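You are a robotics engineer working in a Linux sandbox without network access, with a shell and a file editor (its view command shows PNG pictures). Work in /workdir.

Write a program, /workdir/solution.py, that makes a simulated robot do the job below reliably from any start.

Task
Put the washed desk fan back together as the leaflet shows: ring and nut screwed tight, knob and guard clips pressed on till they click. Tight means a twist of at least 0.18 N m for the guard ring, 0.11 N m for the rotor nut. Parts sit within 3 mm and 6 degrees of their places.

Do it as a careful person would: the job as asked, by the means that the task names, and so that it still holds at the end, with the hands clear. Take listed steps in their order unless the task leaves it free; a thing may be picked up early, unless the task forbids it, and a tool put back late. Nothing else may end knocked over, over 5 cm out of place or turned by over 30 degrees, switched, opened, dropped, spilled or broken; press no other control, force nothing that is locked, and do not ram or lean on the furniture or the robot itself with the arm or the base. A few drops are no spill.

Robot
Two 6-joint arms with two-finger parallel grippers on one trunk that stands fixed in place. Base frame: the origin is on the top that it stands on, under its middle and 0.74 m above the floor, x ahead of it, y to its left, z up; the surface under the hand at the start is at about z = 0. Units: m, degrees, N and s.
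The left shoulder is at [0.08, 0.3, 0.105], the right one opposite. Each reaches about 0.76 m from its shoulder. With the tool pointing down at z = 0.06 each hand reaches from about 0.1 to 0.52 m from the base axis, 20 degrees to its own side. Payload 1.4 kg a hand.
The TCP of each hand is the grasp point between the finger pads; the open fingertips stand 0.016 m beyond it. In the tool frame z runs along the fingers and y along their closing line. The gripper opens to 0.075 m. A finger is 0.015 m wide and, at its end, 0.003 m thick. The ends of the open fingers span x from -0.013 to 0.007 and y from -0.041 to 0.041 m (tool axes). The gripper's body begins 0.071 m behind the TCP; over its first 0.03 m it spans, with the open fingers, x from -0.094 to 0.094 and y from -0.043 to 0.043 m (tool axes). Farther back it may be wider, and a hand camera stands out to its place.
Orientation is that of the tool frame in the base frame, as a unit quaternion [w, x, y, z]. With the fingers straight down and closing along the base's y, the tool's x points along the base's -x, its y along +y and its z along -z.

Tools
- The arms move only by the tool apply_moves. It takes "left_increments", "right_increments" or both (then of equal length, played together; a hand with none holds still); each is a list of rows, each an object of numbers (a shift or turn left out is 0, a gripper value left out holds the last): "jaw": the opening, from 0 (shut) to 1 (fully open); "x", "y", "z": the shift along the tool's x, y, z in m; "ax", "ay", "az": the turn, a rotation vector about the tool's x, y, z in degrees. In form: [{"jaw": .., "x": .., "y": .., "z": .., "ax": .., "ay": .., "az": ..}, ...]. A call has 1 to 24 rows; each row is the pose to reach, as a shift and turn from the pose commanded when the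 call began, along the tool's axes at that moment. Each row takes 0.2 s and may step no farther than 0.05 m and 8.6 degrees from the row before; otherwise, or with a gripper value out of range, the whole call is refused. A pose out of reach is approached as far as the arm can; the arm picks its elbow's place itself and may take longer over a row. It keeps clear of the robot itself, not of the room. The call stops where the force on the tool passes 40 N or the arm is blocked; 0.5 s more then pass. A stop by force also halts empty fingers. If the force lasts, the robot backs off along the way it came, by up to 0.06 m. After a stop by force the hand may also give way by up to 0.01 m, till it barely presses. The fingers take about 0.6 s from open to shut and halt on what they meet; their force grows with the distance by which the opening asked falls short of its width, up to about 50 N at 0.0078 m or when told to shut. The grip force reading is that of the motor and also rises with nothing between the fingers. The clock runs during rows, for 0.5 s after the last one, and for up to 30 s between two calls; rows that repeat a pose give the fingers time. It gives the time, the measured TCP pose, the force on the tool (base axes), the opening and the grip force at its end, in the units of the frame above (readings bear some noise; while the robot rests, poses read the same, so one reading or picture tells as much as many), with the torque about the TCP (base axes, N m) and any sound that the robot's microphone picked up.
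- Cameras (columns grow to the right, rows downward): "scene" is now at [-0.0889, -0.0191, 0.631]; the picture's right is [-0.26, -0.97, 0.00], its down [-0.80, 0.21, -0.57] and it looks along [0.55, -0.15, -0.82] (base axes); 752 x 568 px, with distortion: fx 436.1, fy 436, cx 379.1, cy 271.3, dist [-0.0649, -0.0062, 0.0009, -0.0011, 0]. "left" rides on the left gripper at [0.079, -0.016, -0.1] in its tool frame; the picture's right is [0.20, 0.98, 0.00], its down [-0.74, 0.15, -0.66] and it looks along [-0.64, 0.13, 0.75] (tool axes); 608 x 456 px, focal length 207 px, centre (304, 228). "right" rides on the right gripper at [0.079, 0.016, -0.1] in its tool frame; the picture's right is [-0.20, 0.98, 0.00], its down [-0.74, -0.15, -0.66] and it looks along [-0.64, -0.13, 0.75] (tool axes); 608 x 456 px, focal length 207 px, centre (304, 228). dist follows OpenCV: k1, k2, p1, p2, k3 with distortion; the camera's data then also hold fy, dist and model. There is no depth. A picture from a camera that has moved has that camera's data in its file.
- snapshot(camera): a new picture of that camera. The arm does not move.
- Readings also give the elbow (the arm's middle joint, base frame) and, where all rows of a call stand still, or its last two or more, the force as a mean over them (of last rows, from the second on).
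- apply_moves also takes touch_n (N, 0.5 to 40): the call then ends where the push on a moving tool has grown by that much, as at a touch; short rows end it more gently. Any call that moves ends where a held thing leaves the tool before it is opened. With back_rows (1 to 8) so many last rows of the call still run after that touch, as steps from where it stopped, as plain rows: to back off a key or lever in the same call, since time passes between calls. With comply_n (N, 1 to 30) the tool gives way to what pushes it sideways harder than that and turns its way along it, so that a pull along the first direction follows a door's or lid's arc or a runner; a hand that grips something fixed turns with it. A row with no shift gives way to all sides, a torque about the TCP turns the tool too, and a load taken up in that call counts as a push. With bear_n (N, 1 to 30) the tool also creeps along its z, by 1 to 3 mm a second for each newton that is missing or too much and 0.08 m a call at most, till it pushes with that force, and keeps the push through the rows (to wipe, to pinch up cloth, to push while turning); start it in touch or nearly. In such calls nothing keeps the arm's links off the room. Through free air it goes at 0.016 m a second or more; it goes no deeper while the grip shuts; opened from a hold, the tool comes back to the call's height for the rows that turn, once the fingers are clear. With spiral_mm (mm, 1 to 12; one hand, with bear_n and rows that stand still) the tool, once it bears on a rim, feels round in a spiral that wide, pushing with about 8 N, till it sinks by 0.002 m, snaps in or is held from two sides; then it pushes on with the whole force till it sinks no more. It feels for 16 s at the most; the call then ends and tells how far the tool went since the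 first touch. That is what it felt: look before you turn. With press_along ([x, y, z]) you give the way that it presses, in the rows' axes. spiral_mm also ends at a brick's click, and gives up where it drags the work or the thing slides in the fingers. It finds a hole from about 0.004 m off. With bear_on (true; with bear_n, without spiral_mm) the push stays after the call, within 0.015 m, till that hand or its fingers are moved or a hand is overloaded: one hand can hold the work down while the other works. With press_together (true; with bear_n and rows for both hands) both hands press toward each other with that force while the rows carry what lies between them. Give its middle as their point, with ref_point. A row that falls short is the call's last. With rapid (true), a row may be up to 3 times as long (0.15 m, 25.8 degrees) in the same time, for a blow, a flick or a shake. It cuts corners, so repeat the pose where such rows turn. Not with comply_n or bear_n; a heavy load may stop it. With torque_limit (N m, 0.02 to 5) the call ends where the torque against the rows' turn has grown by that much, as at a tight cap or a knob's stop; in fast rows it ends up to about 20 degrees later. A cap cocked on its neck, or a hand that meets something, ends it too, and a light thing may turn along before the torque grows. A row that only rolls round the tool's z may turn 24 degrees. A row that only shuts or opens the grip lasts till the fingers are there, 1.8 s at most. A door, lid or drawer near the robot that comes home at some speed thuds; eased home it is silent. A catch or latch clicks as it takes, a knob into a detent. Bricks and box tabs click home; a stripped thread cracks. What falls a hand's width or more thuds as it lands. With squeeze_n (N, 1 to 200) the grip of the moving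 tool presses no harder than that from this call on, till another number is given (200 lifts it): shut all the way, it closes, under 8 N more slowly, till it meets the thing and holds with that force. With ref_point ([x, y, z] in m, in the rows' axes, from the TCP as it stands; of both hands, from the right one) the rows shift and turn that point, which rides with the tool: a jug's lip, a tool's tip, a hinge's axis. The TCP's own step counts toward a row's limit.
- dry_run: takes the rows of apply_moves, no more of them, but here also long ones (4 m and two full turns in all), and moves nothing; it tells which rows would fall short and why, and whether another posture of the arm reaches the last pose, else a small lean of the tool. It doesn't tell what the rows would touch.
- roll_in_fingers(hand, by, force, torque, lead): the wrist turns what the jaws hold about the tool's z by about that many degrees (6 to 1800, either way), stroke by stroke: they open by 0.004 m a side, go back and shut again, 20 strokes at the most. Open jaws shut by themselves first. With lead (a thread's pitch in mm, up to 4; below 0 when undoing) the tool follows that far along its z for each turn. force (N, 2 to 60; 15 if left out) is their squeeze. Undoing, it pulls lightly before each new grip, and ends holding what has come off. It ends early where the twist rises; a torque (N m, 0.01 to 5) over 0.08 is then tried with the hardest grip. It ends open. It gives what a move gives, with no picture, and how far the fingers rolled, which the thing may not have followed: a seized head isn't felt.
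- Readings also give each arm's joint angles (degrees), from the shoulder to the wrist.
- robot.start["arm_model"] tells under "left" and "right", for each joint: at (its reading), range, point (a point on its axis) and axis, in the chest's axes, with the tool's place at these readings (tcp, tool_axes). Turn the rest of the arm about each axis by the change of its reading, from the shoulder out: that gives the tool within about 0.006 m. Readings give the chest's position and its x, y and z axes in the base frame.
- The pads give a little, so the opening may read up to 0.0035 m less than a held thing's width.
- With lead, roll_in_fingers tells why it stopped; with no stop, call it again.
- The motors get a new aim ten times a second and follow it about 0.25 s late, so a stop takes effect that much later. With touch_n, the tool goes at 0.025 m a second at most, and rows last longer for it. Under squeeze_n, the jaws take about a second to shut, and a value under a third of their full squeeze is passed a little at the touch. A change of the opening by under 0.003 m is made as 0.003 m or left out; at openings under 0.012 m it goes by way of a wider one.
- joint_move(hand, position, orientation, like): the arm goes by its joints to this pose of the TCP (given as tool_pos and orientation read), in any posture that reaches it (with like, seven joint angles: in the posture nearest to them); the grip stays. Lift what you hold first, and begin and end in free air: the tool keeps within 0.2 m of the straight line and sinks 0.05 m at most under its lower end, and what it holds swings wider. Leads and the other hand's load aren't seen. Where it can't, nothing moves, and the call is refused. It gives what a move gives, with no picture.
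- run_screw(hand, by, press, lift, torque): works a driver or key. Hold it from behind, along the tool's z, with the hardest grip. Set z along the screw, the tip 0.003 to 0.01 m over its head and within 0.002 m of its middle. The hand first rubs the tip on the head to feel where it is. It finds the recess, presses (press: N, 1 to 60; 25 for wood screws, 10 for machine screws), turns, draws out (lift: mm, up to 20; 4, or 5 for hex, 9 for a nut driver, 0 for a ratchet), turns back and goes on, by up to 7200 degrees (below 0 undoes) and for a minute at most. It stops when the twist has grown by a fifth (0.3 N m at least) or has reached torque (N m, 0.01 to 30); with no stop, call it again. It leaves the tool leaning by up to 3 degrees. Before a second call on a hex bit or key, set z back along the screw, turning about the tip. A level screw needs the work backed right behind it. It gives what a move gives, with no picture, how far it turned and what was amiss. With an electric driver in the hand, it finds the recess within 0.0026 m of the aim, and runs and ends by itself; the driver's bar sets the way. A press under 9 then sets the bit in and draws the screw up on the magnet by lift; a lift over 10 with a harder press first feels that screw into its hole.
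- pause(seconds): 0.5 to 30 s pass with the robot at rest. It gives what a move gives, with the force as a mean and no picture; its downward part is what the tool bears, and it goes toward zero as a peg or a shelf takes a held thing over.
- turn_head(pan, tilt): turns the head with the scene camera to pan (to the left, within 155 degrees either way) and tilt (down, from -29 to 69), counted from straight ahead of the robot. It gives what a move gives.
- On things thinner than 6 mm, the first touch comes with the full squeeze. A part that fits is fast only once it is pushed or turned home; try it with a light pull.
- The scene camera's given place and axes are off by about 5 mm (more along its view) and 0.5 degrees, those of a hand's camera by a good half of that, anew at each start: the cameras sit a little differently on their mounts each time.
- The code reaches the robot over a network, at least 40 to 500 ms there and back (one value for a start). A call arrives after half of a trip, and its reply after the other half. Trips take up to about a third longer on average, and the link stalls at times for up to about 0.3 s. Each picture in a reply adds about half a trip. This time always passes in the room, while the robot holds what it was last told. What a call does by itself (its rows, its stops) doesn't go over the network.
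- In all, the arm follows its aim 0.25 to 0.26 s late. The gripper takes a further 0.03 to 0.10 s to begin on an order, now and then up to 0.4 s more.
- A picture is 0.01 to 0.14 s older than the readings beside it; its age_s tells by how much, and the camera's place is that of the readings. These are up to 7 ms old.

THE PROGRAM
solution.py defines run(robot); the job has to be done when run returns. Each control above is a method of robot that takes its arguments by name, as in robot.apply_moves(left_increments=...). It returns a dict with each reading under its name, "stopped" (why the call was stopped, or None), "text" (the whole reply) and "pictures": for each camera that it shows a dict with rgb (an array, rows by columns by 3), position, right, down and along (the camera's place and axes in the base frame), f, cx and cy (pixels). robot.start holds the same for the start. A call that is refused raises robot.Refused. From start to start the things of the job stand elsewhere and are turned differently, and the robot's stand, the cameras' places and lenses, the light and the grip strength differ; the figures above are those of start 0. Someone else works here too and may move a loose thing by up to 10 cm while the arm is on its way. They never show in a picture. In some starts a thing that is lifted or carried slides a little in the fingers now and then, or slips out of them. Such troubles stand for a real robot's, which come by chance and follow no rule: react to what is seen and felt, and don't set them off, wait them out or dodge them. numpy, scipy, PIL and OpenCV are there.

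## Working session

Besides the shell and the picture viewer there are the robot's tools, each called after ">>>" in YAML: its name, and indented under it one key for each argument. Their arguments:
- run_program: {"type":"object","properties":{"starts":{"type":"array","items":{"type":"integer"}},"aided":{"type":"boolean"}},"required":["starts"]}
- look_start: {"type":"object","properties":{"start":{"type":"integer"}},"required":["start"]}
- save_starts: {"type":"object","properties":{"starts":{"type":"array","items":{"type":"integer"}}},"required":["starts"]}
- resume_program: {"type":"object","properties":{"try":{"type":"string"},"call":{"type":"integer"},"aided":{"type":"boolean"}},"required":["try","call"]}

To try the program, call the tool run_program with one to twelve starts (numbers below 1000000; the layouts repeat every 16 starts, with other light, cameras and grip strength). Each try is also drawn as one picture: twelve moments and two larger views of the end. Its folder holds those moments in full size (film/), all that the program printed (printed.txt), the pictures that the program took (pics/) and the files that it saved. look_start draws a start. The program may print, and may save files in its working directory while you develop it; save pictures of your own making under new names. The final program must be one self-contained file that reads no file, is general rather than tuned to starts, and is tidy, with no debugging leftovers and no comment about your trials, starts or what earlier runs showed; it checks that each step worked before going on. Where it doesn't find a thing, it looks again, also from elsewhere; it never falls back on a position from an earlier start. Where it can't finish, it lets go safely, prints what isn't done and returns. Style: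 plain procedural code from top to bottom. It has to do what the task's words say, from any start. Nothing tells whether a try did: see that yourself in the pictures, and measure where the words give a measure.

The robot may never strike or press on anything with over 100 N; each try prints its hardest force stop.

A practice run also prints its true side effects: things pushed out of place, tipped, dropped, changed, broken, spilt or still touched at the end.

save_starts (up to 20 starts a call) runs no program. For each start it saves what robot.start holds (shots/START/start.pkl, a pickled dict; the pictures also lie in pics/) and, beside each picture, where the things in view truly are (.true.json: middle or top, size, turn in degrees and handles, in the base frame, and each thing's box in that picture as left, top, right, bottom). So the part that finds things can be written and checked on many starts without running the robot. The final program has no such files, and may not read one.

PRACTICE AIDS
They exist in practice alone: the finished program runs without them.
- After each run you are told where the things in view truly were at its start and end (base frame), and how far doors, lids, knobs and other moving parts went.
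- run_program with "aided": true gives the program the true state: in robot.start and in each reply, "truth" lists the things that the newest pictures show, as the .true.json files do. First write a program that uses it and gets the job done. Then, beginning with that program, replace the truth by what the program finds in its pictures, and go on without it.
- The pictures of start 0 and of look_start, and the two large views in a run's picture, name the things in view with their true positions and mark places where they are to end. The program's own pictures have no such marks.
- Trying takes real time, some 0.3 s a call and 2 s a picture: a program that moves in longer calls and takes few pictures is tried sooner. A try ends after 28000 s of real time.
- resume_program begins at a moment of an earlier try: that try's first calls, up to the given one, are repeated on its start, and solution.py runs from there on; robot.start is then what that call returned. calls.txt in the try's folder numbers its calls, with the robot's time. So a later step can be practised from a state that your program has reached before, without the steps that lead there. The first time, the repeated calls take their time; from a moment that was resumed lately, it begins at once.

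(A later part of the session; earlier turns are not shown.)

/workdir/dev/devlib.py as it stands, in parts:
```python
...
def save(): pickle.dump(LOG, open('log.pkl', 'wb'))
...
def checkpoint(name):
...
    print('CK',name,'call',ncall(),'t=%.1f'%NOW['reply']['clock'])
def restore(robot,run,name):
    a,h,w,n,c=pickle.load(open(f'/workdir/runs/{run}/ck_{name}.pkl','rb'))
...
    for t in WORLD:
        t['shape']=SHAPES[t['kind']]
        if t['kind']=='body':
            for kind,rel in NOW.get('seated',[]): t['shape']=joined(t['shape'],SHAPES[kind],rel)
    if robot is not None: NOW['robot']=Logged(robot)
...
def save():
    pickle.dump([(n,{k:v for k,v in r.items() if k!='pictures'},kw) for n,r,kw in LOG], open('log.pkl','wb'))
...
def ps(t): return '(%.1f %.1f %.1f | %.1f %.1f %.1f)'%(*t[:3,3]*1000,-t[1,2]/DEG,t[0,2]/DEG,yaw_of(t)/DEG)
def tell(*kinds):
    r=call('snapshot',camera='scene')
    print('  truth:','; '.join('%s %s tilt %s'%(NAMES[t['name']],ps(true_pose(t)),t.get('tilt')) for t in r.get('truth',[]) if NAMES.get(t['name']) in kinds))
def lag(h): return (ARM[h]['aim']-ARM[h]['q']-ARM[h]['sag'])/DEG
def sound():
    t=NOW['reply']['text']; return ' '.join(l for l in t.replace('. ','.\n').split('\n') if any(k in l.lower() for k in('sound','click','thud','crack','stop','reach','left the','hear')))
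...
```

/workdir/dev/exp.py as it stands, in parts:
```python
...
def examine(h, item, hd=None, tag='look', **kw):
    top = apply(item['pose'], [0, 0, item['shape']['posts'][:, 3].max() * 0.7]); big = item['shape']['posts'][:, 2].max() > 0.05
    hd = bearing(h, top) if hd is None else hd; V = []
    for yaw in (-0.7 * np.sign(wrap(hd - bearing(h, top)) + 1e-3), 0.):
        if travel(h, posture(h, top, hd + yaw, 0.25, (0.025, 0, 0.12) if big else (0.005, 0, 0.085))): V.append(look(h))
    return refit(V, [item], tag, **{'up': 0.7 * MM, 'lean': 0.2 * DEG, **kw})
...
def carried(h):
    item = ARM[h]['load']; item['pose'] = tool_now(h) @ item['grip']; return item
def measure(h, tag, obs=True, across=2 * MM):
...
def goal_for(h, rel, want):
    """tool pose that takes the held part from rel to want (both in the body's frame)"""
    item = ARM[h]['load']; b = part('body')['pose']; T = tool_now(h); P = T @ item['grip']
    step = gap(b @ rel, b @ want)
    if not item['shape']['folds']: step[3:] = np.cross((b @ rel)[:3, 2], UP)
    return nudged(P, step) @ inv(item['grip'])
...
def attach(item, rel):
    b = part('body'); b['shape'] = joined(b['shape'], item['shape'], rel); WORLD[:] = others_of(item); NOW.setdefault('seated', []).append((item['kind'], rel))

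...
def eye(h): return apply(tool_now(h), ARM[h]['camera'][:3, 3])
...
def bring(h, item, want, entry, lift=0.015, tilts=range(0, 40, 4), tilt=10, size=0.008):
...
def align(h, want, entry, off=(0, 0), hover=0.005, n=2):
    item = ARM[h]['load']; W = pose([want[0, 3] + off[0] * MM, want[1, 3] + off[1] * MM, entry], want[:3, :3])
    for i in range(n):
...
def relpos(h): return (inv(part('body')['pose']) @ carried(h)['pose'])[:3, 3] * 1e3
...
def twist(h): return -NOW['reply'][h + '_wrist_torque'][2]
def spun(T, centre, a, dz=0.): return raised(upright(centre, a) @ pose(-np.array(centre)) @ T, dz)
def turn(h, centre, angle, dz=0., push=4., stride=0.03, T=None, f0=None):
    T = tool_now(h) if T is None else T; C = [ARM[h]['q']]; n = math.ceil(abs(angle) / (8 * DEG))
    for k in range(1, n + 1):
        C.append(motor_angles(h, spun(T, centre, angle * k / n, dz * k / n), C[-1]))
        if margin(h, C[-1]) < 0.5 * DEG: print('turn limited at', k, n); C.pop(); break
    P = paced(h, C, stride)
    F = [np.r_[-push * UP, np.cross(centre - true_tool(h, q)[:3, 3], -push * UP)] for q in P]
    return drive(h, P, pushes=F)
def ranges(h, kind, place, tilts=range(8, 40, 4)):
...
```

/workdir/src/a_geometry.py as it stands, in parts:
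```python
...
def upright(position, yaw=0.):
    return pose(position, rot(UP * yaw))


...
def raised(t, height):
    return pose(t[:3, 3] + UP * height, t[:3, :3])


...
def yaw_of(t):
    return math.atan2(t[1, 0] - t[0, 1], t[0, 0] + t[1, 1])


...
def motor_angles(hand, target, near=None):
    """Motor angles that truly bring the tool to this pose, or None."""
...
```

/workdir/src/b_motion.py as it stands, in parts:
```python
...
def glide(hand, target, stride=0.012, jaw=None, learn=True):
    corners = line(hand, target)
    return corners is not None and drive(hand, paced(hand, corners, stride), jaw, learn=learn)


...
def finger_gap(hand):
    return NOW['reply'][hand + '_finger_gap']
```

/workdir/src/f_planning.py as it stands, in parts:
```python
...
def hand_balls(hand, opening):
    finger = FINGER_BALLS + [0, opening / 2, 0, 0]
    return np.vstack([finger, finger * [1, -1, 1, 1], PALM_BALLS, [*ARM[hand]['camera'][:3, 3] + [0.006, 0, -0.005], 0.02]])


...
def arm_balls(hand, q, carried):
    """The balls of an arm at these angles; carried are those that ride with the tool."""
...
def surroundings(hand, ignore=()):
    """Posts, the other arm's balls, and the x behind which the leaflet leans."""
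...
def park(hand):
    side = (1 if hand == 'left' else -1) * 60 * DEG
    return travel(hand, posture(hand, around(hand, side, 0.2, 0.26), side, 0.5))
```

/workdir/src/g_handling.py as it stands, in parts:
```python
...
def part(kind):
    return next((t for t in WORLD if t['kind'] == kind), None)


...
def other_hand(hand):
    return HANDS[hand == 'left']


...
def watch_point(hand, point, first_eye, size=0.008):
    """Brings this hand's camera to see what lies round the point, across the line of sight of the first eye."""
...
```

```bash
cd /workdir; cat src/e_fitting.py src/f_planning.py src/g_handling.py
```

```text
# ----------------------------------------------------------------- fitting
# A thing is a dict with its kind, its pose and its doubt: how far that pose may be off, along
# and about the base axes. Fitting moves things till their outlines lie on the pictures' edges.

RIGID, STEADY, LOOSE = (1e-6, 1e-6), (0.4 * MM, 0.08 * DEG), (3 * MM, 0.5 * DEG)    # how far a view may sway


def thing(kind, place, across=3 * MM, up=1.5 * MM, lean=0.3 * DEG, turn=2 * DEG):
    return dict(kind=kind, shape=SHAPES[kind], pose=place, doubt=np.array([across, across, up, lean, lean, turn]))


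def colour_share(rgb, colour):
    """From 0 to 1, how much these pixels look like the colour."""
    r, g, b = np.moveaxis(np.log(np.asarray(rgb, np.float32) + 6), -1, 0)
    if colour == 'green':
        value = (np.minimum(g - r, g - b) - 0.05) / 0.08
    elif colour == 'orange':
        value = (r - g - 0.42) / 0.2
    else:
        value = np.minimum((r - g + 0.04) / 0.06, (0.33 - r + g) / 0.1)
    return np.clip(value + 0.5, 0, 1)


def blockers(view, things):
    """The solids that may hide something in this view, each with its pose."""
    found = [(t['pose'], s) for t in things for s in t['shape']['solids']]
    for hand, (q, slack, opening) in view['arms'].items():
        if (hand, 'solids') not in view:
            view[hand, 'solids'] = gripper_solids(opening)
        own = view['pose'] @ inv(ARM[hand]['camera'] @ ARM[hand]['mount'])
        tool = own if hand == view['name'] else true_tool(hand, q, slack)
        found += [(tool, s) for s in view[hand, 'solids']]
    return found


def unhidden(eye, points, solids, own):
    """Whether each point is seen from the eye. Own names the solid whose outline it is part of."""
    seen = np.ones(len(points), bool)
    length = np.linalg.norm(points - eye, axis=1)
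    ways = (points - eye) / length[:, None]
    for place, s in solids:
        centre = apply(place, s['centre']) - eye
        near = np.flatnonzero(seen & (centre @ centre - (ways @ centre) ** 2 < s['radius'] ** 2) & (own != id(s)))
        normals = s['planes'][:, :3] @ place[:3, :3].T
        rate = ways[near] @ normals.T
        cross = -(normals @ (eye - place[:3, 3]) + s['planes'][:, 3]) / np.where(np.abs(rate) < 1e-9, 1e-9, rate)
        enter, leave = np.where(rate < 0, cross, 0).max(1), np.where(rate < 0, 9, cross).min(1)
        seen[near] = np.minimum(leave, length[near]) - enter < np.where(leave > length[near] - MM, 1.2 * MM, 0.)
    return seen


def outline_of(view, place, s, spacing):
    """Points and tangents round a solid's silhouette."""
    local = apply(inv(view['pose']) @ place, s['points'])
    if local[:, 2].min() < 0.005:
        return np.zeros((0, 2, 3))
    flat = local[:, :2] / local[:, 2:] * view['f']
    order = cv2.convexHull(flat.astype(np.float32), returnPoints=False).ravel()
    order = np.append(order, order[0])
    way = np.append(0, np.cumsum(np.linalg.norm(np.diff(flat[order], axis=0), axis=1) + 1e-9))
    stops = np.linspace(0, way[-1], int(np.clip(way[-1] / spacing, 12, 240)), endpoint=False)
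    k = np.searchsorted(way, stops, 'right') - 1
    a, b = s['points'][order[k]], s['points'][order[k + 1]]
    points = a + (b - a) * ((stops - way[k]) / np.diff(way)[k])[:, None]
    return np.stack([points, (b - a) / np.linalg.norm(b - a, axis=1)[:, None]], 1)


def traces(view, item, solids, spacing=2.5):
    """The visible points of a thing's outlines, edges and wires, with their normals in the picture."""
    form, place, eye = item['shape'], item['pose'], view['pose'][:3, 3]
    to_eye = apply(inv(place), eye) - form['edges'][:, 0]
    facing = np.einsum('nkj,nj->nk', form['edges'][:, 2:], to_eye / np.linalg.norm(to_eye, axis=1)[:, None]).max(1) > 0.05
    groups = [('edge', 0, form['edges'][facing, :2]), ('wire', 0, form['wires'])]
    groups += [(s['colour'], id(s), outline_of(view, place, s, spacing)) for s in form['solids'] if s['colour']]
    rows = np.vstack([g[2] for g in groups])
    sort, own = (np.repeat([g[k] for g in groups], [len(g[2]) for g in groups]) for k in (0, 1))
    points = apply(place, rows[:, 0])
    pixels = project(view, points)
    along = project(view, points + 1e-4 * rows[:, 1] @ place[:3, :3].T) - pixels
    along /= np.linalg.norm(along, axis=1)[:, None] + 1e-12
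    depth = apply(inv(view['pose']), points)[:, 2]
    keep = inside(view, pixels, 3) & (depth > 0.02)
    keep[keep] = unhidden(eye, points[keep], solids, own[keep])
    last = len(keep) - 1 - np.unique(np.round(pixels[::-1] / 1.5) @ [1, 4096], return_index=True)[1]
    keep &= np.isin(np.arange(len(keep)), last) | (own != 0)
    return dict(local=rows[keep, 0], points=points[keep], pixels=pixels[keep], sort=sort[keep], own=own[keep],
                normals=along[keep, ::-1] * [1, -1], scale=view['f'][0] / depth[keep])


def find_edges(view, trace, span):
    """For each traced point: how far along its normal the picture's edge lies, and how clear it is."""
    if 'smooth' not in view:
        view['smooth'] = cv2.GaussianBlur(view['rgb'].astype(np.float32), (0, 0), 0.6)
    steps = np.arange(-span - 4, span + 4.1, 0.5)
    line = trace['pixels'][:, None] + steps[:, None] * trace['normals'][:, None]
    sideways = trace['normals'][:, None, ::-1] * [1, -1]
    profile = sum(sample(view['smooth'], line + k * sideways) for k in (-1, 0, 1)) / 3
    shifted = lambda k: profile[:, 8 + k:len(steps) - 8 + k]
    level = np.sqrt(shifted(0).mean(2) + 25)
    strength = np.linalg.norm(shifted(1) - shifted(-1), axis=2) / level
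    for colour in ('green', 'orange', 'cream'):
        rows = trace['sort'] == colour
        within, beyond = colour_share(shifted(-4)[rows], colour), colour_share(shifted(4)[rows], colour)
        strength[rows] *= (0.15 + 0.85 * within) * (1 - 0.4 * beyond * (colour != 'cream'))
    for k, rows in ((3, trace['scale'] < 1000), (5, trace['scale'] >= 1000)):
        rows = rows & (trace['sort'] == 'wire')
        ridge = (2 * shifted(0) - shifted(k) - shifted(-k))[rows].mean(2)
        strength[rows] = np.maximum(ridge - 0.3 * np.abs(shifted(k) - shifted(-k))[rows].mean(2), 0) / level[rows]
    steps, before, here, after = steps[9:-9], strength[:, :-2], strength[:, 1:-1], strength[:, 2:]
    merit = np.sqrt(here) * ((here >= before) & (here > after)) * np.exp(-0.5 * (steps / (0.6 * span)) ** 2)
    rows, best = np.arange(len(merit)), merit.argmax(1)
    before, here, after = before[rows, best], here[rows, best], after[rows, best]
    offset = steps[best] + np.clip(0.25 * (after - before) / np.maximum(2 * here - before - after, 1e-6), -0.25, 0.25)
    return offset, np.clip((here - 0.25) / 0.9, 0, 1) * (merit[rows, best] > 0)


def firmness(item):
    """The inverse of the covariance that the doubt stands for."""
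    axes = np.kron(np.eye(2), item.get('axes', np.eye(3)))
    return axes @ np.diag(item['doubt'] ** -2.) @ axes.T


def fit(views, things, others=(), spans=(3, 2.2, 1.5, 1, 0.7), sways=None):
    """Refines the things' poses, and a little the views'. Each thing is told how well it fits and how sure it is.

    Bright things look a little larger than they are, so in each view each outline may swell or shrink."""
    views = [dict(view, doubt=np.repeat(sway, 3), axes=np.eye(3)) for view, sway in zip(views, sways or [STEADY] * len(views))]
    movers = list(things) + views
    first = [m['pose'] for m in movers]
    swell = np.zeros(len(things) * len(views))
    prior = block_diag(*map(firmness, movers), np.eye(len(swell)) / 0.4 ** 2)
    for span in spans:
        rows, misses, weights, owners = [np.zeros((0, len(prior)))], [[]], [[]], [[]]
        for v, view in enumerate(views):
            solids = blockers(view, list(things) + list(others))
            for k, item in enumerate(things):
                trace = traces(view, item, solids)
                points = trace['points']
                if len(points) < 4:
                    continue
                pixels = round(np.clip(span * MM * np.median(trace['scale']), 2 + (span > 2), 12))
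                offset, clarity = find_edges(view, trace, pixels)
                slope = np.stack([((project(view, points + e) - trace['pixels']) * trace['normals']).sum(1)
                                  for e in 1e-5 * np.eye(3)], 1) / 1e-5
                j = np.zeros((len(points), len(prior)))
                for m, sign in ((k, 1), (len(things) + v, -1)):
                    j[:, 6 * m:6 * m + 6] = sign * np.c_[slope, np.cross(points - movers[m]['pose'][:3, 3], slope)]
                outer = j[:, 6 * len(movers) + v * len(things) + k] = trace['own'] != 0
                rows, misses = rows + [j / pixels], misses + [(offset - outer * swell[v * len(things) + k]) / pixels]
                weights, owners = weights + [clarity], owners + [np.full(len(points), k)]
        j, miss, clarity, owner = (np.concatenate(a) for a in (rows, misses, weights, owners))
        drift = np.concatenate([gap(a, m['pose']) for a, m in zip(first, movers)] + [swell])
        step = np.zeros(len(prior))
        for width in (0.6, 0.4, 0.3, 0.3):
            weight = 5 * clarity / (1 + ((miss - j @ step) / width) ** 2) ** 2
            spread = np.linalg.inv(j.T * weight @ j + prior)
            step = spread @ (j.T * weight @ miss - prior @ drift)
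        for k, mover in enumerate(movers):
            mover['pose'] = nudged(mover['pose'], step[6 * k:6 * k + 6])
        swell += step[6 * len(movers):]
    hit = (np.abs(miss - j @ step) < 0.4) * np.minimum(1, 3 * clarity)
    for k, item in enumerate(things):
        item.update(fits=hit[owner == k].sum() / max(20, (owner == k).sum()), seen=int((owner == k).sum()),
                    spread=spread[6 * k:6 * k + 6, :6 * len(things)])
    return views


def edge_field(view, blur):
    """Per pixel, how surely an edge runs there and which way: the structure tensor, normalised."""
    if ('field', blur) not in view:
        image = np.sqrt(cv2.GaussianBlur(view['rgb'].astype(np.float32), (0, 0), 0.7) + 15)
        gx, gy = (cv2.Sobel(image, cv2.CV_32F, *d) / 8 for d in ((1, 0), (0, 1)))
        parts = np.stack([(gx * gx - gy * gy).sum(2), 2 * (gx * gy).sum(2), (gx * gx + gy * gy).sum(2)], 2)
        parts = parts[..., :2] / (parts[..., 2:] + 0.3 ** 2)
        view['field', blur] = cv2.GaussianBlur(parts, (0, 0), blur)
    return view['field', blur]


def scores(view, item, steps, blur, others=()):
    """How well the thing's traces lie on edges of the picture after each of these steps."""
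    trace = traces(view, item, blockers(view, [item, *others]))
    pick = np.unique(np.linspace(0, len(trace['points']) - 1, 300).astype(int))[:len(trace['points'])]
    if len(pick) < 8:
        return np.zeros(len(steps))
    arms, (nx, ny) = trace['points'][pick] - item['pose'][:3, 3], trace['normals'][pick].T
    pixels = project(view, trace['points'][pick] + steps[:, None, :3] + np.cross(steps[:, None, 3:], arms))
    field = sample(edge_field(view, blur), pixels) * inside(view, pixels)[..., None]
    return (field[..., 0] * (nx * nx - ny * ny) + field[..., 1] * 2 * nx * ny).mean(1)


def search(views, item, others=()):
    """Moves the thing to the place within its doubt where it lies best on the pictures' edges."""
    draws = np.random.default_rng(0).standard_normal((600, 6)) * item['doubt']
    draws[0] = 0
    for size, blur in ((1., 3.), (0.4, 1.5), (0.15, 1.)):
        merit = sum(scores(view, item, draws * size, blur, others) for view in views)
        item['pose'] = nudged(item['pose'], size * draws[merit.argmax()])
    return item


# ---------------------------------------------------------------- planning
# The arms and their loads are balls; what stands on the table is upright posts.

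FINGER_BALLS = np.array([(3, 1.5, 13, 3), (-3, 1.5, 13, 3), (2, 3, 5, 4.5), (-9, 3, 5, 4.5), (1, 4, -5, 6), (-10, 4, -5, 6),
                         (-21, 4, -5, 6), (-1, 6, -20, 9), (-16, 6, -20, 9), (-30, 6, -21, 9), (-4, 9, -42, 13),
                         (-25, 9, -42, 13), (-47, 9, -42, 13)]) * MM
PALM_BALLS = np.array([*[(x, y, -80, 24) for x in (-10, -45, -80) for y in (-28, 0, 28)], (-44, 0, -115, 42),
                       (25, 0, -105, 18), (55, 0, -108, 18), (-75, 0, -170, 45)]) * MM
MAST = np.array([0, 0, 0.05, 0.7])


def posts_of(things):
    rows = [MAST]
    for item in things:
        posts = item['shape']['posts']
        tops = apply(item['pose'], posts[:, [0, 1, 3]])
        grown = posts[:, 2] + (0.008 if lean_of(item['pose']) > 0.5 else 0)
        rows += list(np.c_[tops[:, :2], grown, np.maximum(tops[:, 2], item['pose'][2, 3] + posts[:, 2] * math.sin(lean_of(item['pose'])))])
    return np.array(rows)


def hand_balls(hand, opening):
    finger = FINGER_BALLS + [0, opening / 2, 0, 0]
    return np.vstack([finger, finger * [1, -1, 1, 1], PALM_BALLS, [*ARM[hand]['camera'][:3, 3] + [0.006, 0, -0.005], 0.02]])


def load_balls(hand):
    load = ARM[hand]['load']
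    if load is None:
        return np.zeros((0, 4))
    form = load['shape']
    points = np.vstack([form['edges'][::5, 0]] + [s['points'][::3] for s in form['solids']])
    points = points[::1 + len(points) // 90]
    return np.c_[apply(load['grip'], points), np.full(len(points), 2 * MM)]


def arm_balls(hand, q, carried):
    """The balls of an arm at these angles; carried are those that ride with the tool."""
    tool, points, _ = chain(hand, link_angles(hand, q))
    links = np.vstack([np.linspace(points[2], points[3], 5), np.linspace(points[1], points[2], 4)[1:3]])
    balls = np.vstack([np.c_[apply(tool, carried[:, :3]), carried[:, 3]], np.c_[links, np.full(len(links), 0.045)]])
    balls[:, :3] = apply(footing(hand), balls[:, :3])
    return balls


def surroundings(hand, ignore=()):
    """Posts, the other arm's balls, and the x behind which the leaflet leans."""
    other = HANDS[hand == 'left']
    held = [ARM[h]['load'] for h in HANDS]
    posts = posts_of([t for t in WORLD if not any(t is u for u in (*ignore, *held))])
    carried = np.vstack([hand_balls(other, finger_gap(other)), load_balls(other)])
    return posts, arm_balls(other, ARM[other]['q'], carried), NOW.get('back', 0.5)


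def clearance(balls, posts, others, back, floor=0.):
    across = np.linalg.norm(balls[:, None, :2] - posts[:, :2], axis=2) - posts[:, 2]
    above = balls[:, None, 2] - posts[:, 3]
    to_posts = (np.hypot(np.maximum(across, 0), np.maximum(above, 0)) + np.minimum(np.maximum(across, above), 0)).min(1)
    to_arm = (np.linalg.norm(balls[:, None, :3] - others[:, :3], axis=2) - others[:, 3]).min(1) - 0.01
    to_back = (back - balls[:, 0]) * 0.91 + balls[:, 2] * 0.42
    return float((np.minimum.reduce([to_posts, to_arm, to_back, balls[:, 2] - floor]) - balls[:, 3]).min())


def posture(hand, point, heading, tilt, offset=(0, 0, 0)):
    """Motor angles with this offset from the TCP at the point; the fingers lean farther out if they must."""
    for extra in range(0, 60, 3):
        axes = hand_axes(heading, tilt + extra * DEG)
        q = motor_angles(hand, pose(point - axes @ np.array(offset, float), axes))
        if margin(hand, q) > 3 * DEG:
            return q
    return None


def ways_out(hand, q):
    """Postures above this one, from which the arm may swing."""
    tool = true_tool(hand, q)
    place, side = tool[:3, 3], bearing(hand, tool[:3, 3])
    heading, tilt = math.atan2(-tool[0, 1], tool[1, 1]), math.atan2(tool[2, 0] * -1, -tool[2, 2])
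    found = [q]
    for height in (0.12, 0.18, 0.24, 0.3, 0.36):
        if height > place[2] + 0.02:
            found.append(posture(hand, np.append(place[:2], height), side + wrap(heading - side) * (1 if height < 0.2 else 0.5), tilt))
    for height in (0.2, 0.28, 0.36):
        found.append(posture(hand, around(hand, side, min(0.22, reach(hand, place)), height), side, 0.3))
    return [q for q in found if q is not None]


def route(hand, goal):
    """Corners of a path to these motor angles that keeps clear of everything, or None."""
    start, room = ARM[hand]['q'], surroundings(hand)
    carried = np.vstack([hand_balls(hand, finger_gap(hand)), load_balls(hand)])
    free = lambda q: clearance(arm_balls(hand, q, carried), *room, floor=0.011)
    at_start, at_goal = free(start), free(goal)
    nodes = [ways_out(hand, start), ways_out(hand, goal)]
    length = lambda a, b: norm((a - b) * [0.4, 0.45, 0.35, 0.2, 0.15, 0.06])
    known = {}

    def passable(a, b, wide):
        key = a.tobytes(), b.tobytes(), wide
        if key not in known:
            steps = np.linspace(a, b, 2 + int(length(a, b) / 0.012))[1:]
            known[key] = all(free(q) > min(wide, at_start - 0.003 + 0.2 * length(q, start), at_goal - 0.003 + 0.2 * length(q, goal))
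                             for q in steps[np.argsort(np.arange(len(steps)) % 4, kind='stable')])
        return known[key]

    ways = [[start, a, b, goal] for a in nodes[0] for b in nodes[1]]
    ways += [[start, a, c, d, b, goal] for a in nodes[0][1:3] for c in nodes[0][-3:] for d in nodes[1][-3:] for b in nodes[1][1:3]]
    ways.sort(key=lambda way: sum(map(length, way, way[1:])))
    for wide in (0.025, 0.012):
        for way in ways:
            legs = [(a, b) for a, b in zip(way, way[1:]) if a is not b]
            if all(passable(a, b, wide) for a, b in legs):
                return [start] + [b for _, b in legs]
    return None


def travel(hand, goal, jaw=None):
    corners = route(hand, goal) if goal is not None else None
    return corners is not None and drive(hand, paced(hand, corners, 0.025 if ARM[hand]['load'] else 0.035), jaw, learn=True)


def park(hand):
    side = (1 if hand == 'left' else -1) * 60 * DEG
    return travel(hand, posture(hand, around(hand, side, 0.2, 0.26), side, 0.5))


# ---------------------------------------------------------------- handling

PINCH = np.array([0, 0, 0.010])    # the middle of the fingertips' pads, in the tool frame
GRIPS = {    # how far from the axis the part is taken, how low the fingertips go, its width there, the opening for it
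    'body': (0, 110, 26, 50), 'knob': (0, 3.5, 26, 42), 'rear guard': (87.7, 35, 6.5, 24), 'ring': (0, 2.5, 43.4, 60),
    'rotor': (0, 21.5, 36, 52), 'nut': (0, 3.5, 28, 44), 'front guard': (0, 35.5, 44, 62), 'clip': (0, 3, 14.2, 28)}


def part(kind):
    return next((t for t in WORLD if t['kind'] == kind), None)


def others_of(*things):
    return [t for t in WORLD if not any(t is u for u in things)]


def other_hand(hand):
    return HANDS[hand == 'left']


def grip_on(kind, heading, tilt):
    """The tool's pose in the part's frame. An off-centre grip closes along the radius."""
    radius, lowest = np.array(GRIPS[kind][:2]) * MM
    axes = hand_axes(heading, tilt)
    height = lowest + 6 * MM * (math.cos(tilt) + abs(math.sin(tilt)))
    return pose(radius * axes[:, 1] + UP * height - axes @ PINCH, axes)


def ease(hand, tool, lift, room, balls, floor=-1.):
    """How easily the hand works at this pose and above it; below zero, not at all."""
    low = motor_angles(hand, tool)
    if margin(hand, low) < 2 * DEG:
        return -1.
    high = motor_angles(hand, raised(tool, lift), low)
    if margin(hand, high) < 2 * DEG:
        return -1.
    free = min(clearance(arm_balls(hand, q, balls), *room, floor=floor) for q in (low, high))
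    return min(free / 0.012, margin(hand, low) / (10 * DEG), margin(hand, high) / (6 * DEG), 1.)


def watch_point(hand, point, first_eye, size=0.008):
    """Brings this hand's camera to see what lies round the point, across the line of sight of the first eye."""
    other, camera = other_hand(hand), ARM[hand]['camera']
    solids = [(t['pose'], s) for t in others_of(ARM[other]['load']) for s in t['shape']['solids'] if s['radius'] > 0.02]
    solids += [(tool_now(other), s) for s in gripper_solids(finger_gap(other))]
    own = [(np.eye(4), s) for s in gripper_solids(finger_gap(hand))]
    room, balls = surroundings(hand), hand_balls(hand, finger_gap(hand))
    sights = point + size * np.vstack([np.eye(3), -np.eye(3)])
    first = math.atan2(*(point - first_eye)[1::-1])
    draws = np.random.default_rng(0).uniform([-1.3, 0.1, 0.17, -0.8, 0.], [1.3, 0.9, 0.4, 0.8, 1.3], (2500, 5))
    draws[:, 0] += bearing(hand, point)
    costs = 4 * draws[:, 2] - np.abs(np.sin(draws[:, 0] - first)) + 0.7 * np.abs(draws[:, 1] - 0.35) + 0.15 * np.abs(draws[:, 3])
    found = []
    for cost, (azimuth, elevation, distance, aside, tilt) in zip(np.sort(costs), draws[np.argsort(costs)]):
        eye = point - distance * rot(UP * azimuth) @ [math.cos(elevation), 0, -math.sin(elevation)]
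        axes = hand_axes(azimuth + aside, tilt)
        tool = pose(eye - axes @ camera[:3, 3], axes)
        local = apply(inv(tool @ camera), point)
        if np.any(np.abs(local[:2]) > local[2] * np.array([1., 0.75])):
            continue
        if clearance(np.c_[apply(tool, balls[:, :3]), balls[:, 3]], *room, floor=0.011) < 0.025:
            continue
        if not unhidden(camera[:3, 3], apply(inv(tool), point + 2.5 * (sights - point)), own, np.zeros(6)).all():
            continue
        q = motor_angles(hand, tool)
        if margin(hand, q) > 3 * DEG and clearance(arm_balls(hand, q, balls), *room, floor=0.011) > 0.025:
            found.append((cost - 1.5 * unhidden(eye, sights, solids, np.zeros(6)).mean(), len(found), q))
        if len(found) == 25:
            break
    return any(travel(hand, q) for _, _, q in sorted(found)[:4])


def pushing(hand, force, point, twist=0.):
    """The force and torque at the TCP for a downward push at this point of the room."""
    return np.concatenate([-force * UP, np.cross(point - tool_now(hand)[:3, 3], -force * UP) + twist * UP])
```

```bash
cd /workdir; cat dev/devlib.py dev/exp.py solution.py
```

```text
# development glue: loads src/*.py into one namespace and logs all calls
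import glob, pickle, time, os, sys
for _f in sorted(glob.glob('/workdir/src/*.py')):
    exec(compile(open(_f).read(), _f, 'exec'), globals())
np.set_printoptions(precision=2, suppress=True, linewidth=170)
LOG = []
class Logged:
    def __init__(s, robot): s._r = robot; s.start = robot.start; s.Refused = robot.Refused; LOG.clear(); LOG.append(('start', robot.start, None))
    def __getattr__(s, n):
        def f(**kw):
            r = getattr(s._r, n)(**kw); LOG.append((n, r, kw)); return r
        return f
def begin(robot):
    NOW['robot'] = Logged(robot)
    for h in HANDS: set_up_arm(h, robot.start)
    take_readings(robot.start)
def save(): pickle.dump(LOG, open('log.pkl', 'wb'))
def truth(name, r=None):
    if r is None: r = [x[1] for x in LOG if 'truth' in x[1]][-1]
    return [x for x in r['truth'] if x['name'] == name]
def replay(run):
    """Views of a logged run, by call number."""
    L = pickle.load(open(f'/workdir/runs/{run}/log.pkl', 'rb')); V = {}
    for h in HANDS: set_up_arm(h, L[0][1])
    STAND.update(pose=np.eye(4),head=np.eye(4))
    for i, (n, r, kw) in enumerate(L):
        if 'left_tool_pos' in r: take_readings(r)
        if n == 'snapshot': V[i] = make_view(kw['camera'], r['pictures'][kw['camera']]); V[i]['i'] = i
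    return L, V
NAMES={'desk fan body':'body','rear guard':'rear guard','fan rotor':'rotor','front guard':'front guard','speed knob':'knob','guard ring':'ring','rotor nut':'nut','guard clip':'clip'}
def true_pose(t):
    y=t['yaw']*DEG; p=np.array(t['centre']); p[2]=t['foot_top_z'][0]
    if t['name']=='desk fan body': y-=math.pi/2; p[:2]-=0.034*np.array([math.cos(y),math.sin(y)])
    return upright(p,y)
BASE_CALLS=[0]; SHOTS=[]
def ncall(): return BASE_CALLS[0]+len(LOG)-1
def checkpoint(name):
    pickle.dump((ARM,STAND,WORLD,{k:v for k,v in NOW.items() if k!='robot'},ncall()),open('ck_%s.pkl'%name,'wb'))
    print('CK',name,'call',ncall(),'t=%.1f'%NOW['reply']['clock'])
def restore(robot,run,name):
    a,h,w,n,c=pickle.load(open(f'/workdir/runs/{run}/ck_{name}.pkl','rb'))
    ARM.update(a); STAND.update(h); WORLD[:]=w; NOW.update(n); BASE_CALLS[0]=c
    for t in WORLD:
        t['shape']=SHAPES[t['kind']]
        if t['kind']=='body':
            for kind,rel in NOW.get('seated',[]): t['shape']=joined(t['shape'],SHAPES[kind],rel)
    if robot is not None: NOW['robot']=Logged(robot)
_look=look
def look(name):
    v=_look(name); v['i']=ncall(); SHOTS.append({k:x for k,x in v.items()}); return v
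def save():
    pickle.dump([(n,{k:v for k,v in r.items() if k!='pictures'},kw) for n,r,kw in LOG], open('log.pkl','wb'))
    pickle.dump((ARM,STAND,SHOTS,DRAWN),open('shots.pkl','wb'))
DRAWN=[]
def show(view,things,others=(),tag=''):
    DRAWN.append(({k:v for k,v in view.items() if isinstance(k,str) and k not in('smooth','marks','looks','matches')},[dict(t) for t in things],[dict(t) for t in others],tag))
def ps(t): return '(%.1f %.1f %.1f | %.1f %.1f %.1f)'%(*t[:3,3]*1000,-t[1,2]/DEG,t[0,2]/DEG,yaw_of(t)/DEG)
def tell(*kinds):
    r=call('snapshot',camera='scene')
    print('  truth:','; '.join('%s %s tilt %s'%(NAMES[t['name']],ps(true_pose(t)),t.get('tilt')) for t in r.get('truth',[]) if NAMES.get(t['name']) in kinds))
def lag(h): return (ARM[h]['aim']-ARM[h]['q']-ARM[h]['sag'])/DEG
def sound():
    t=NOW['reply']['text']; return ' '.join(l for l in t.replace('. ','.\n').split('\n') if any(k in l.lower() for k in('sound','click','thud','crack','stop','reach','left the','hear')))
def calib_all():
    views=[]
    for h in HANDS:
        p=tool_now(h)[:3,3]; q=posture(h,around(h,bearing(h,p),min(reach(h,p),0.42),0.25),bearing(h,p),0.3)
        drive(h,paced(h,[ARM[h]['q'],q],0.035))
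    for h, s in (('left', -1), ('right', 1)):
        for az, r, z, yaw, tilt in ((0, .28, .27, 0, 30), (0, .42, .26, 35, 35), (-10, .33, .32, 45, 50), (20, .45, .30, 0, 55), (20, .30, .25, -45, 35), (40, .42, .27, -40, 40), (40, .27, .31, -10, 45), (10, .25, .26, 25, 25),(-75,.2,.26,0,30)):
            q=posture(h, around(h, s * az * DEG, r, z), s*(az+yaw) * DEG, tilt * DEG)
            drive(h,paced(h,[ARM[h]['q'],q],0.035),learn=True)
            if az>-70: views.append(look(h))
    for pan in (35, -35, 0):
        call('turn_head', pan=pan, tilt=58); views.append(look('scene'))
    n=calibrate(views); print(n.astype(int))
    T=[]
    for x in LOG[-6:]:
        for t in x[1].get('truth', []):
            if t['name'] in NAMES and not any(u['name']==t['name'] and norm(np.array(u['centre'])-t['centre'])<0.005 for u in T): T.append(t)
    WORLD[:]=[thing(NAMES[t['name']],true_pose(t),across=5*MM,up=3*MM) for t in T]
    big=[]
    for t in WORLD:
        if t['kind'] in ('body','rear guard','front guard'):
            c=apply(t['pose'],[0,0,0.03])
            use=[v for v,k in zip(views,n) if k>40 and inside(v,project(v,c),30) and apply(inv(v['pose']),c)[2]>0.05]
            use=sorted(use,key=lambda v:norm(c-v['pose'][:3,3])/v['f'][0])[:6]
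            it=thing(t['kind'],t['pose'],6*MM,5*MM,1.5*DEG,3*DEG); search(use[:3],it); fit(use,[it],sways=[(0.2*MM,0.03*DEG)]*len(use)); big.append((it,t))
    STAND['pose']=pose((0,0,0),rot(np.cross(np.mean([it['pose'][:3,2] for it,t in big],0),UP)))
    dz=[t['pose'][2,3]-apply(STAND['pose'],it['pose'][:3,3])[2] for it,t in big]; STAND['pose'][2,3]=np.mean(dz)
    print('stand',ps(STAND['pose']),np.array(dz)*1e3,[gap(t['pose'],STAND['pose']@it['pose'])[:2]*1e3 for it,t in big])
    NOW['back']=max(0.5,max(p[0]+p[2] for p in posts_of(WORLD))+0.015)
    SHOTS.clear()
def refit(views,items,tag='',across=4*MM,up=3*MM,lean=0.5*DEG,turn=3*DEG,srch=True):
    for t in items:
        t['doubt']=np.array([across,across,up,lean,lean,turn])
        if srch: search(views,t,others_of(t))
    vs=fit(views,items,others_of(*items))
    for v in vs: show(v,items,others_of(*items),tag)
    print(' fit',tag,'d%d'%(len(DRAWN)-1),'; '.join('%s %s f%.2f n%d'%(t['kind'],ps(t['pose']),t['fits'],t['seen']) for t in items))
    return vs
def wrench(h):
    return np.linalg.solve(jacobian(h,ARM[h]['q']).T,(ARM[h]['aim']-ARM[h]['q']-ARM[h]['sag'])*STIFF)
from devlib import *
def examine(h, item, hd=None, tag='look', **kw):
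    top = apply(item['pose'], [0, 0, item['shape']['posts'][:, 3].max() * 0.7]); big = item['shape']['posts'][:, 2].max() > 0.05
    hd = bearing(h, top) if hd is None else hd; V = []
    for yaw in (-0.7 * np.sign(wrap(hd - bearing(h, top)) + 1e-3), 0.):
        if travel(h, posture(h, top, hd + yaw, 0.25, (0.025, 0, 0.12) if big else (0.005, 0, 0.085))): V.append(look(h))
    return refit(V, [item], tag, **{'up': 0.7 * MM, 'lean': 0.2 * DEG, **kw})
def choose(h, item, seats, lift, tilts=range(0, 40, 4), want=10):
    kind = item['kind']; balls = hand_balls(h, GRIPS[kind][3] * MM); room = surroundings(h, [item]); room2 = surroundings(h, [item, part('body')] if kind in ('ring', 'rotor', 'nut', 'body') else [item]); best = []
    folds = item['shape']['folds']
    for tilt in tilts:
        for hd in range(0, 360, 10):
            if kind == 'rear guard' and abs(wrap(hd, 90)) > 20: continue
            G = grip_on(kind, hd * DEG, tilt * DEG); T = item['pose'] @ G
            rel = wrap(hd * DEG + yaw_of(item['pose']) - bearing(h, T[:3, 3]))
            if abs(rel) > 100 * DEG: continue
            e1 = ease(h, T, 0.04, room, balls)
            if e1 <= 0: continue
            for seat in seats:
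                if folds: turns = [k * 2 * math.pi / folds for k in range(folds)]
                else: turns = [bearing(h, seat[:3, 3]) - yaw_of(seat) - hd * DEG + a * DEG for a in (0, -25, 25, -50, 50, -75, 75)]
                for a in turns:
                    S = seat @ upright((0, 0, 0), a); T2 = S @ G; rel2 = wrap(hd * DEG + yaw_of(S) - bearing(h, T2[:3, 3]))
                    if abs(rel2) > 100 * DEG: continue
                    e2 = ease(h, T2, lift, room2, balls)
                    best.append((min(e1, e2) + 0.1 * (e1 + e2) - 0.05 * abs(rel) - 0.05 * abs(rel2) - 0.004 * abs(tilt - want), len(best), hd, tilt, G, S, rel, rel2, e1, e2))
                    if e2 >= 1 and not folds: break
    b = max(best); print(' choose', kind, 'score %.2f tilt %d rel %.0f %.0f ease %.2f %.2f' % (b[0], b[3], b[6] / DEG, b[7] / DEG, b[8], b[9]))
    return b[4], b[5]
def heading_of(T): return math.atan2(-T[0, 1], T[1, 1])
def take(h, item, G, squeeze=None):
    set_jaw(h, GRIPS[item['kind']][3] * MM)
    T = item['pose'] @ G
    ok = travel(h, motor_angles(h, raised(T, 0.035 if item['kind'] != 'body' else 0.05)))
    before = yaw_of(item['pose'])
    refit([look(h)], [item], 'above', across=2 * MM, up=0.5 * MM, srch=False)
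    T = item['pose'] @ G
    ok = ok, glide(h, raised(T, 0.003)), settle(h, T, PINCH, across=0.8 * MM, up=0.8 * MM)
    g = set_jaw(h, 0, squeeze); T = tool_now(h)
    item['grip'] = inv(T) @ item['pose']; ARM[h]['load'] = item
    print(' take', ok, 'gap %.1f' % (g * 1e3), NOW['reply'][h + '_grip_force'], 'grip err', gap(inv(G), item['grip'])[:3] * 1e3)
def carried(h):
    item = ARM[h]['load']; item['pose'] = tool_now(h) @ item['grip']; return item
def measure(h, tag, obs=True, across=2 * MM):
    item = carried(h); b = part('body'); V = [look(h)] + ([look(other_hand(h))] if obs else [])
    item['axes'] = tool_now(h)[:3, :3]; item['doubt'] = np.array([across, 0.5 * MM, across, 0.7 * DEG, 2 * DEG, 0.7 * DEG]); b['doubt'] = np.array([3 * MM, 3 * MM, 2 * MM, 0.3 * DEG, 0.3 * DEG, 1 * DEG])
    if item['shape']['folds']: item['doubt'] = np.array([across, across, across, 2 * DEG, 2 * DEG, 2 * DEG])
    vs = fit(V, [item, b], others_of(item, b), spans=(4, 3, 2.2, 1.5, 1, 0.7), sways=[RIGID, LOOSE]); del item['axes']
    for v in vs: show(v, [item, b], others_of(item, b), tag)
    old = item['grip']; item['grip'] = inv(tool_now(h)) @ item['pose']
    print(' meas', tag, 'd%d' % (len(DRAWN) - 1), 'rel', ps(inv(b['pose']) @ item['pose']), 'f %.2f %.2f n %d' % (item['fits'], b['fits'], item['seen']), 'dgrip', gap(old, item['grip'])[:3] * 1e3, 'sd', np.sqrt(np.diag(item['spread'])[:3]) * 1e3, 'sway', [np.round(gap(a['pose'], c['pose'])[:3] * 1e3, 1) for a, c in zip(V[1:], vs[1:])])
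    return inv(b['pose']) @ item['pose']
def goal_for(h, rel, want):
    """tool pose that takes the held part from rel to want (both in the body's frame)"""
    item = ARM[h]['load']; b = part('body')['pose']; T = tool_now(h); P = T @ item['grip']
    step = gap(b @ rel, b @ want)
    if not item['shape']['folds']: step[3:] = np.cross((b @ rel)[:3, 2], UP)
    return nudged(P, step) @ inv(item['grip'])
def press(h, f, n=4, f0=0):
    item = carried(h); q = ARM[h]['q']; P = item['pose'][:3, 3]
    ok = drive(h, [q] * (n + 1), pushes=[pushing(h, f0 + (f - f0) * min(1, (k + 1) / n), P) for k in range(n + 1)])
    return ok
def pos(h): return carried(h)['pose'][:3, 3] * 1e3
def attach(item, rel):
    b = part('body'); b['shape'] = joined(b['shape'], item['shape'], rel); WORLD[:] = others_of(item); NOW.setdefault('seated', []).append((item['kind'], rel))

def move_body(h, spot):
    b = part('body'); examine(h, b)
    G, S = choose(h, b, [spot], 0.02, want=16)
    take(h, b, G)
    F = np.array([0, 0, 8, 0, 0, 0]); T = tool_now(h)
    for goal in (raised(T, 0.02), raised(S @ G, 0.02)):
        P = paced(h, line(h, goal), 0.012); drive(h, P, pushes=[F] * len(P))
    P = paced(h, line(h, raised(S @ G, -0.002)), 0.005); drive(h, P, pushes=[F * (1 - k / (len(P) - 1)) for k in range(len(P))])
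    carried(h); set_jaw(h, 0.05); ARM[h]['load'] = None; glide(h, raised(tool_now(h), 0.065))
    b['pose'] = upright([*b['pose'][:2, 3], 0], yaw_of(b['pose']))
    examine(h, b); tell('body'); park(h)
def eye(h): return apply(tool_now(h), ARM[h]['camera'][:3, 3])
def let_go(h, lift=0.05):
    item = carried(h); set_jaw(h, GRIPS[item['kind']][3] * MM); ARM[h]['load'] = None; glide(h, raised(tool_now(h), lift))

def bring(h, item, want, entry, lift=0.015, tilts=range(0, 40, 4), tilt=10, size=0.008):
    b = part('body'); examine(h, item)
    G, S = choose(h, item, [b['pose'] @ want], entry - want[2, 3] + lift + 0.005, tilts, tilt)
    want = inv(b['pose']) @ S
    take(h, item, G); glide(h, raised(tool_now(h), 0.04))
    top = raised(S, entry - want[2, 3])
    ok = travel(h, motor_angles(h, raised(top @ inv(item['grip']), lift)))
    print(ok, watch_point(other_hand(h), top[:3, 3], eye(h), size))
    return want
def align(h, want, entry, off=(0, 0), hover=0.005, n=2):
    item = ARM[h]['load']; W = pose([want[0, 3] + off[0] * MM, want[1, 3] + off[1] * MM, entry], want[:3, :3])
    for i in range(n):
        rel = measure(h, 'hover'); k = len(LOG); settle(h, goal_for(h, rel, W), item['grip'][:3, 3], across=0.55 * MM, up=2 * MM, turn=1.5 * DEG, hover=hover, tries=4)
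def relpos(h): return (inv(part('body')['pose']) @ carried(h)['pose'])[:3, 3] * 1e3
def taps(h, want, entry, offs, depth=0.012):
    item = ARM[h]['load']
    for off in offs:
        W = pose([want[0, 3] + off[0] * MM, want[1, 3] + off[1] * MM, entry], want[:3, :3]); k = len(LOG)
        settle(h, goal_for(h, inv(part('body')['pose']) @ carried(h)['pose'], W), item['grip'][:3, 3], across=0.55 * MM, up=2 * MM, turn=1.5 * DEG, hover=0.005, tries=4); k = len(LOG) - k
        quiet(measure, h, 'tap')
        p = relpos(h); way = inv(part('body')['pose'])[:3, :3] @ dip_way(h, item['grip'][:3, 3])[0]; at = p + way * (p[2] - entry * 1e3) - want[:3, 3] * 1e3
        q0 = ARM[h]['q']; dip(h, item['grip'][:3, 3], depth + p[2] * MM - entry); p = relpos(h)
        print('off', off, k, 'at', at[:2], '->', p[:2] - want[:2, 3] * 1e3, 'z %.1f' % p[2], 'yaw %.1f' % (yaw_of(item['pose'] @ np.eye(4)) / DEG - yaw_of(part('body')['pose']) / DEG), NOW['reply'][h + '_ft_force'], sound())
        drive(h, paced(h, [ARM[h]['q'], q0], 0.005))
def quiet(f, *a, **k):
    import io, contextlib
    with contextlib.redirect_stdout(io.StringIO()): return f(*a, **k)

def twist(h): return -NOW['reply'][h + '_wrist_torque'][2]
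def spun(T, centre, a, dz=0.): return raised(upright(centre, a) @ pose(-np.array(centre)) @ T, dz)
def turn(h, centre, angle, dz=0., push=4., stride=0.03, T=None, f0=None):
    T = tool_now(h) if T is None else T; C = [ARM[h]['q']]; n = math.ceil(abs(angle) / (8 * DEG))
    for k in range(1, n + 1):
        C.append(motor_angles(h, spun(T, centre, angle * k / n, dz * k / n), C[-1]))
        if margin(h, C[-1]) < 0.5 * DEG: print('turn limited at', k, n); C.pop(); break
    P = paced(h, C, stride)
    F = [np.r_[-push * UP, np.cross(centre - true_tool(h, q)[:3, 3], -push * UP)] for q in P]
    return drive(h, P, pushes=F)
def ranges(h, kind, place, tilts=range(8, 40, 4)):
    room, balls = surroundings(h, [ARM[h]['load']] + [t for t in WORLD if t['kind'] == kind]), hand_balls(h, GRIPS[kind][3] * MM)[8:]
    balls = balls[balls[:, 2] < -0.015]
    out = []
    for tilt in tilts:
        ok = [a for a in range(-120, 121, 5) if ease(h, pose(place[:3, 3]) @ grip_on(kind, bearing(h, place[:3, 3]) + a * DEG, tilt * DEG), 0.002, room, balls) > 0.35]
        out.append((tilt, min(ok, default=0), max(ok, default=0), len(ok) * 5 - 5))
    print(out)
import sys
sys.path.insert(0, '/workdir/dev')
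from exp import *
def run(robot):
    restore(robot, '018_start3', 'rear_on')
    b = part('body'); g = part('rear guard'); attach(g, upright((0, 0, 0.105), yaw_of(inv(b['pose']) @ g['pose'])))
    h = 'left'; r = part('ring')
    ranges(h, 'ring', b['pose'] @ upright((0, 0, 0.115)))
    want = bring(h, r, upright([0, 0, 0.109]), 0.168, lift=0.012, tilt=16, tilts=(16, 20), size=0.015)
    rel = measure(h, 'high')
    glide(h, goal_for(h, rel, raised(want, 0.022)))
    align(h, want, 0.121); measure(h, 'hover'); checkpoint('ring_hover')
    dip(h, r['grip'][:3, 3], 0.014); print(relpos(h), sound()); measure(h, 'touch')
    c = carried(h)['pose'][:3, 3]
    for a in (30, -30, -30, -30, 30, 30):
        turn(h, c, a * DEG); print(a, relpos(h), '%.2f' % twist(h), NOW['reply'][h + '_ft_force'], lag(h), sound())
    measure(h, 'turned'); tell('ring', 'body')
    save()
```

```bash
cd /workdir; python - <<'E'
import re
p='src/g_handling.py'; s=open(p).read()
s=s.replace('''def watch_point(hand, point, first_eye, size=0.008):
    """Brings this hand's camera to see what lies round the point, across the line of sight of the first eye."""''','''def watch_point(hand, point, first_eye, size=0.008, postures=()):
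    """Brings this hand's camera to see what lies round the point, across the line of sight of the first eye.

    It leaves room for these postures of the other arm."""''')
s=s.replace('''    room, balls = surroundings(hand), hand_balls(hand, finger_gap(hand))
    sights''','''    (posts, worker, back), balls = surroundings(hand), hand_balls(hand, finger_gap(hand))
    room = posts, np.vstack([worker] + [arm_balls(other, q, hand_balls(other, FULL_GAP)) for q in postures]), back
    sights''')
open(p,'w').write(s)
p='dev/exp.py'; s=open(p).read()
s=s.replace("def bring(h, item, want, entry, lift=0.015, tilts=range(0, 40, 4), tilt=10, size=0.008):\n    b = part('body'); examine(h, item)","def bring(h, item, want, entry, lift=0.015, tilts=range(0, 40, 4), tilt=10, size=0.008, swing=(0,)):\n    b = part('body'); park(other_hand(h)); examine(h, item)")
s=s.replace("print(ok, watch_point(other_hand(h), top[:3, 3], eye(h), size))","Q = [motor_angles(h, spun(S @ G, S[:3, 3], a * DEG)) for a in swing]\n    print(ok, watch_point(other_hand(h), top[:3, 3], eye(h), size, [q for q in Q if q is not None]))")
open(p,'w').write(s)
E
cat > solution.py <<'E'
import sys
sys.path.insert(0, '/workdir/dev')
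from exp import *
def run(robot):
    restore(robot, '018_start3', 'rear_on')
    b = part('body'); g = part('rear guard'); attach(g, upright((0, 0, 0.105), yaw_of(inv(b['pose']) @ g['pose'])))
    h = 'left'; r = part('ring'); print(park('right'), ps(b['pose']))
    ranges(h, 'ring', b['pose'] @ upright((0, 0, 0.115)))
    ranges('right', 'ring', b['pose'] @ upright((0, 0, 0.115)))
    want = bring(h, r, upright([0, 0, 0.109]), 0.168, lift=0.012, tilt=16, tilts=(16, 20), size=0.015, swing=(-60, -30, 0, 30, 60))
    rel = measure(h, 'high')
    glide(h, goal_for(h, rel, raised(want, 0.022)))
    align(h, want, 0.121); measure(h, 'hover'); checkpoint('ring_hover')
    dip(h, r['grip'][:3, 3], 0.014); print(relpos(h), sound()); measure(h, 'touch')
    c = carried(h)['pose'][:3, 3]
    for a in (30, -30, -30, -30, 30, 30):
        turn(h, c, a * DEG); print(a, relpos(h), '%.2f' % twist(h), NOW['reply'][h + '_ft_force'], lag(h), sound())
    measure(h, 'turned'); tell('ring', 'body')
    save()
E
```

```text
(no output)
```

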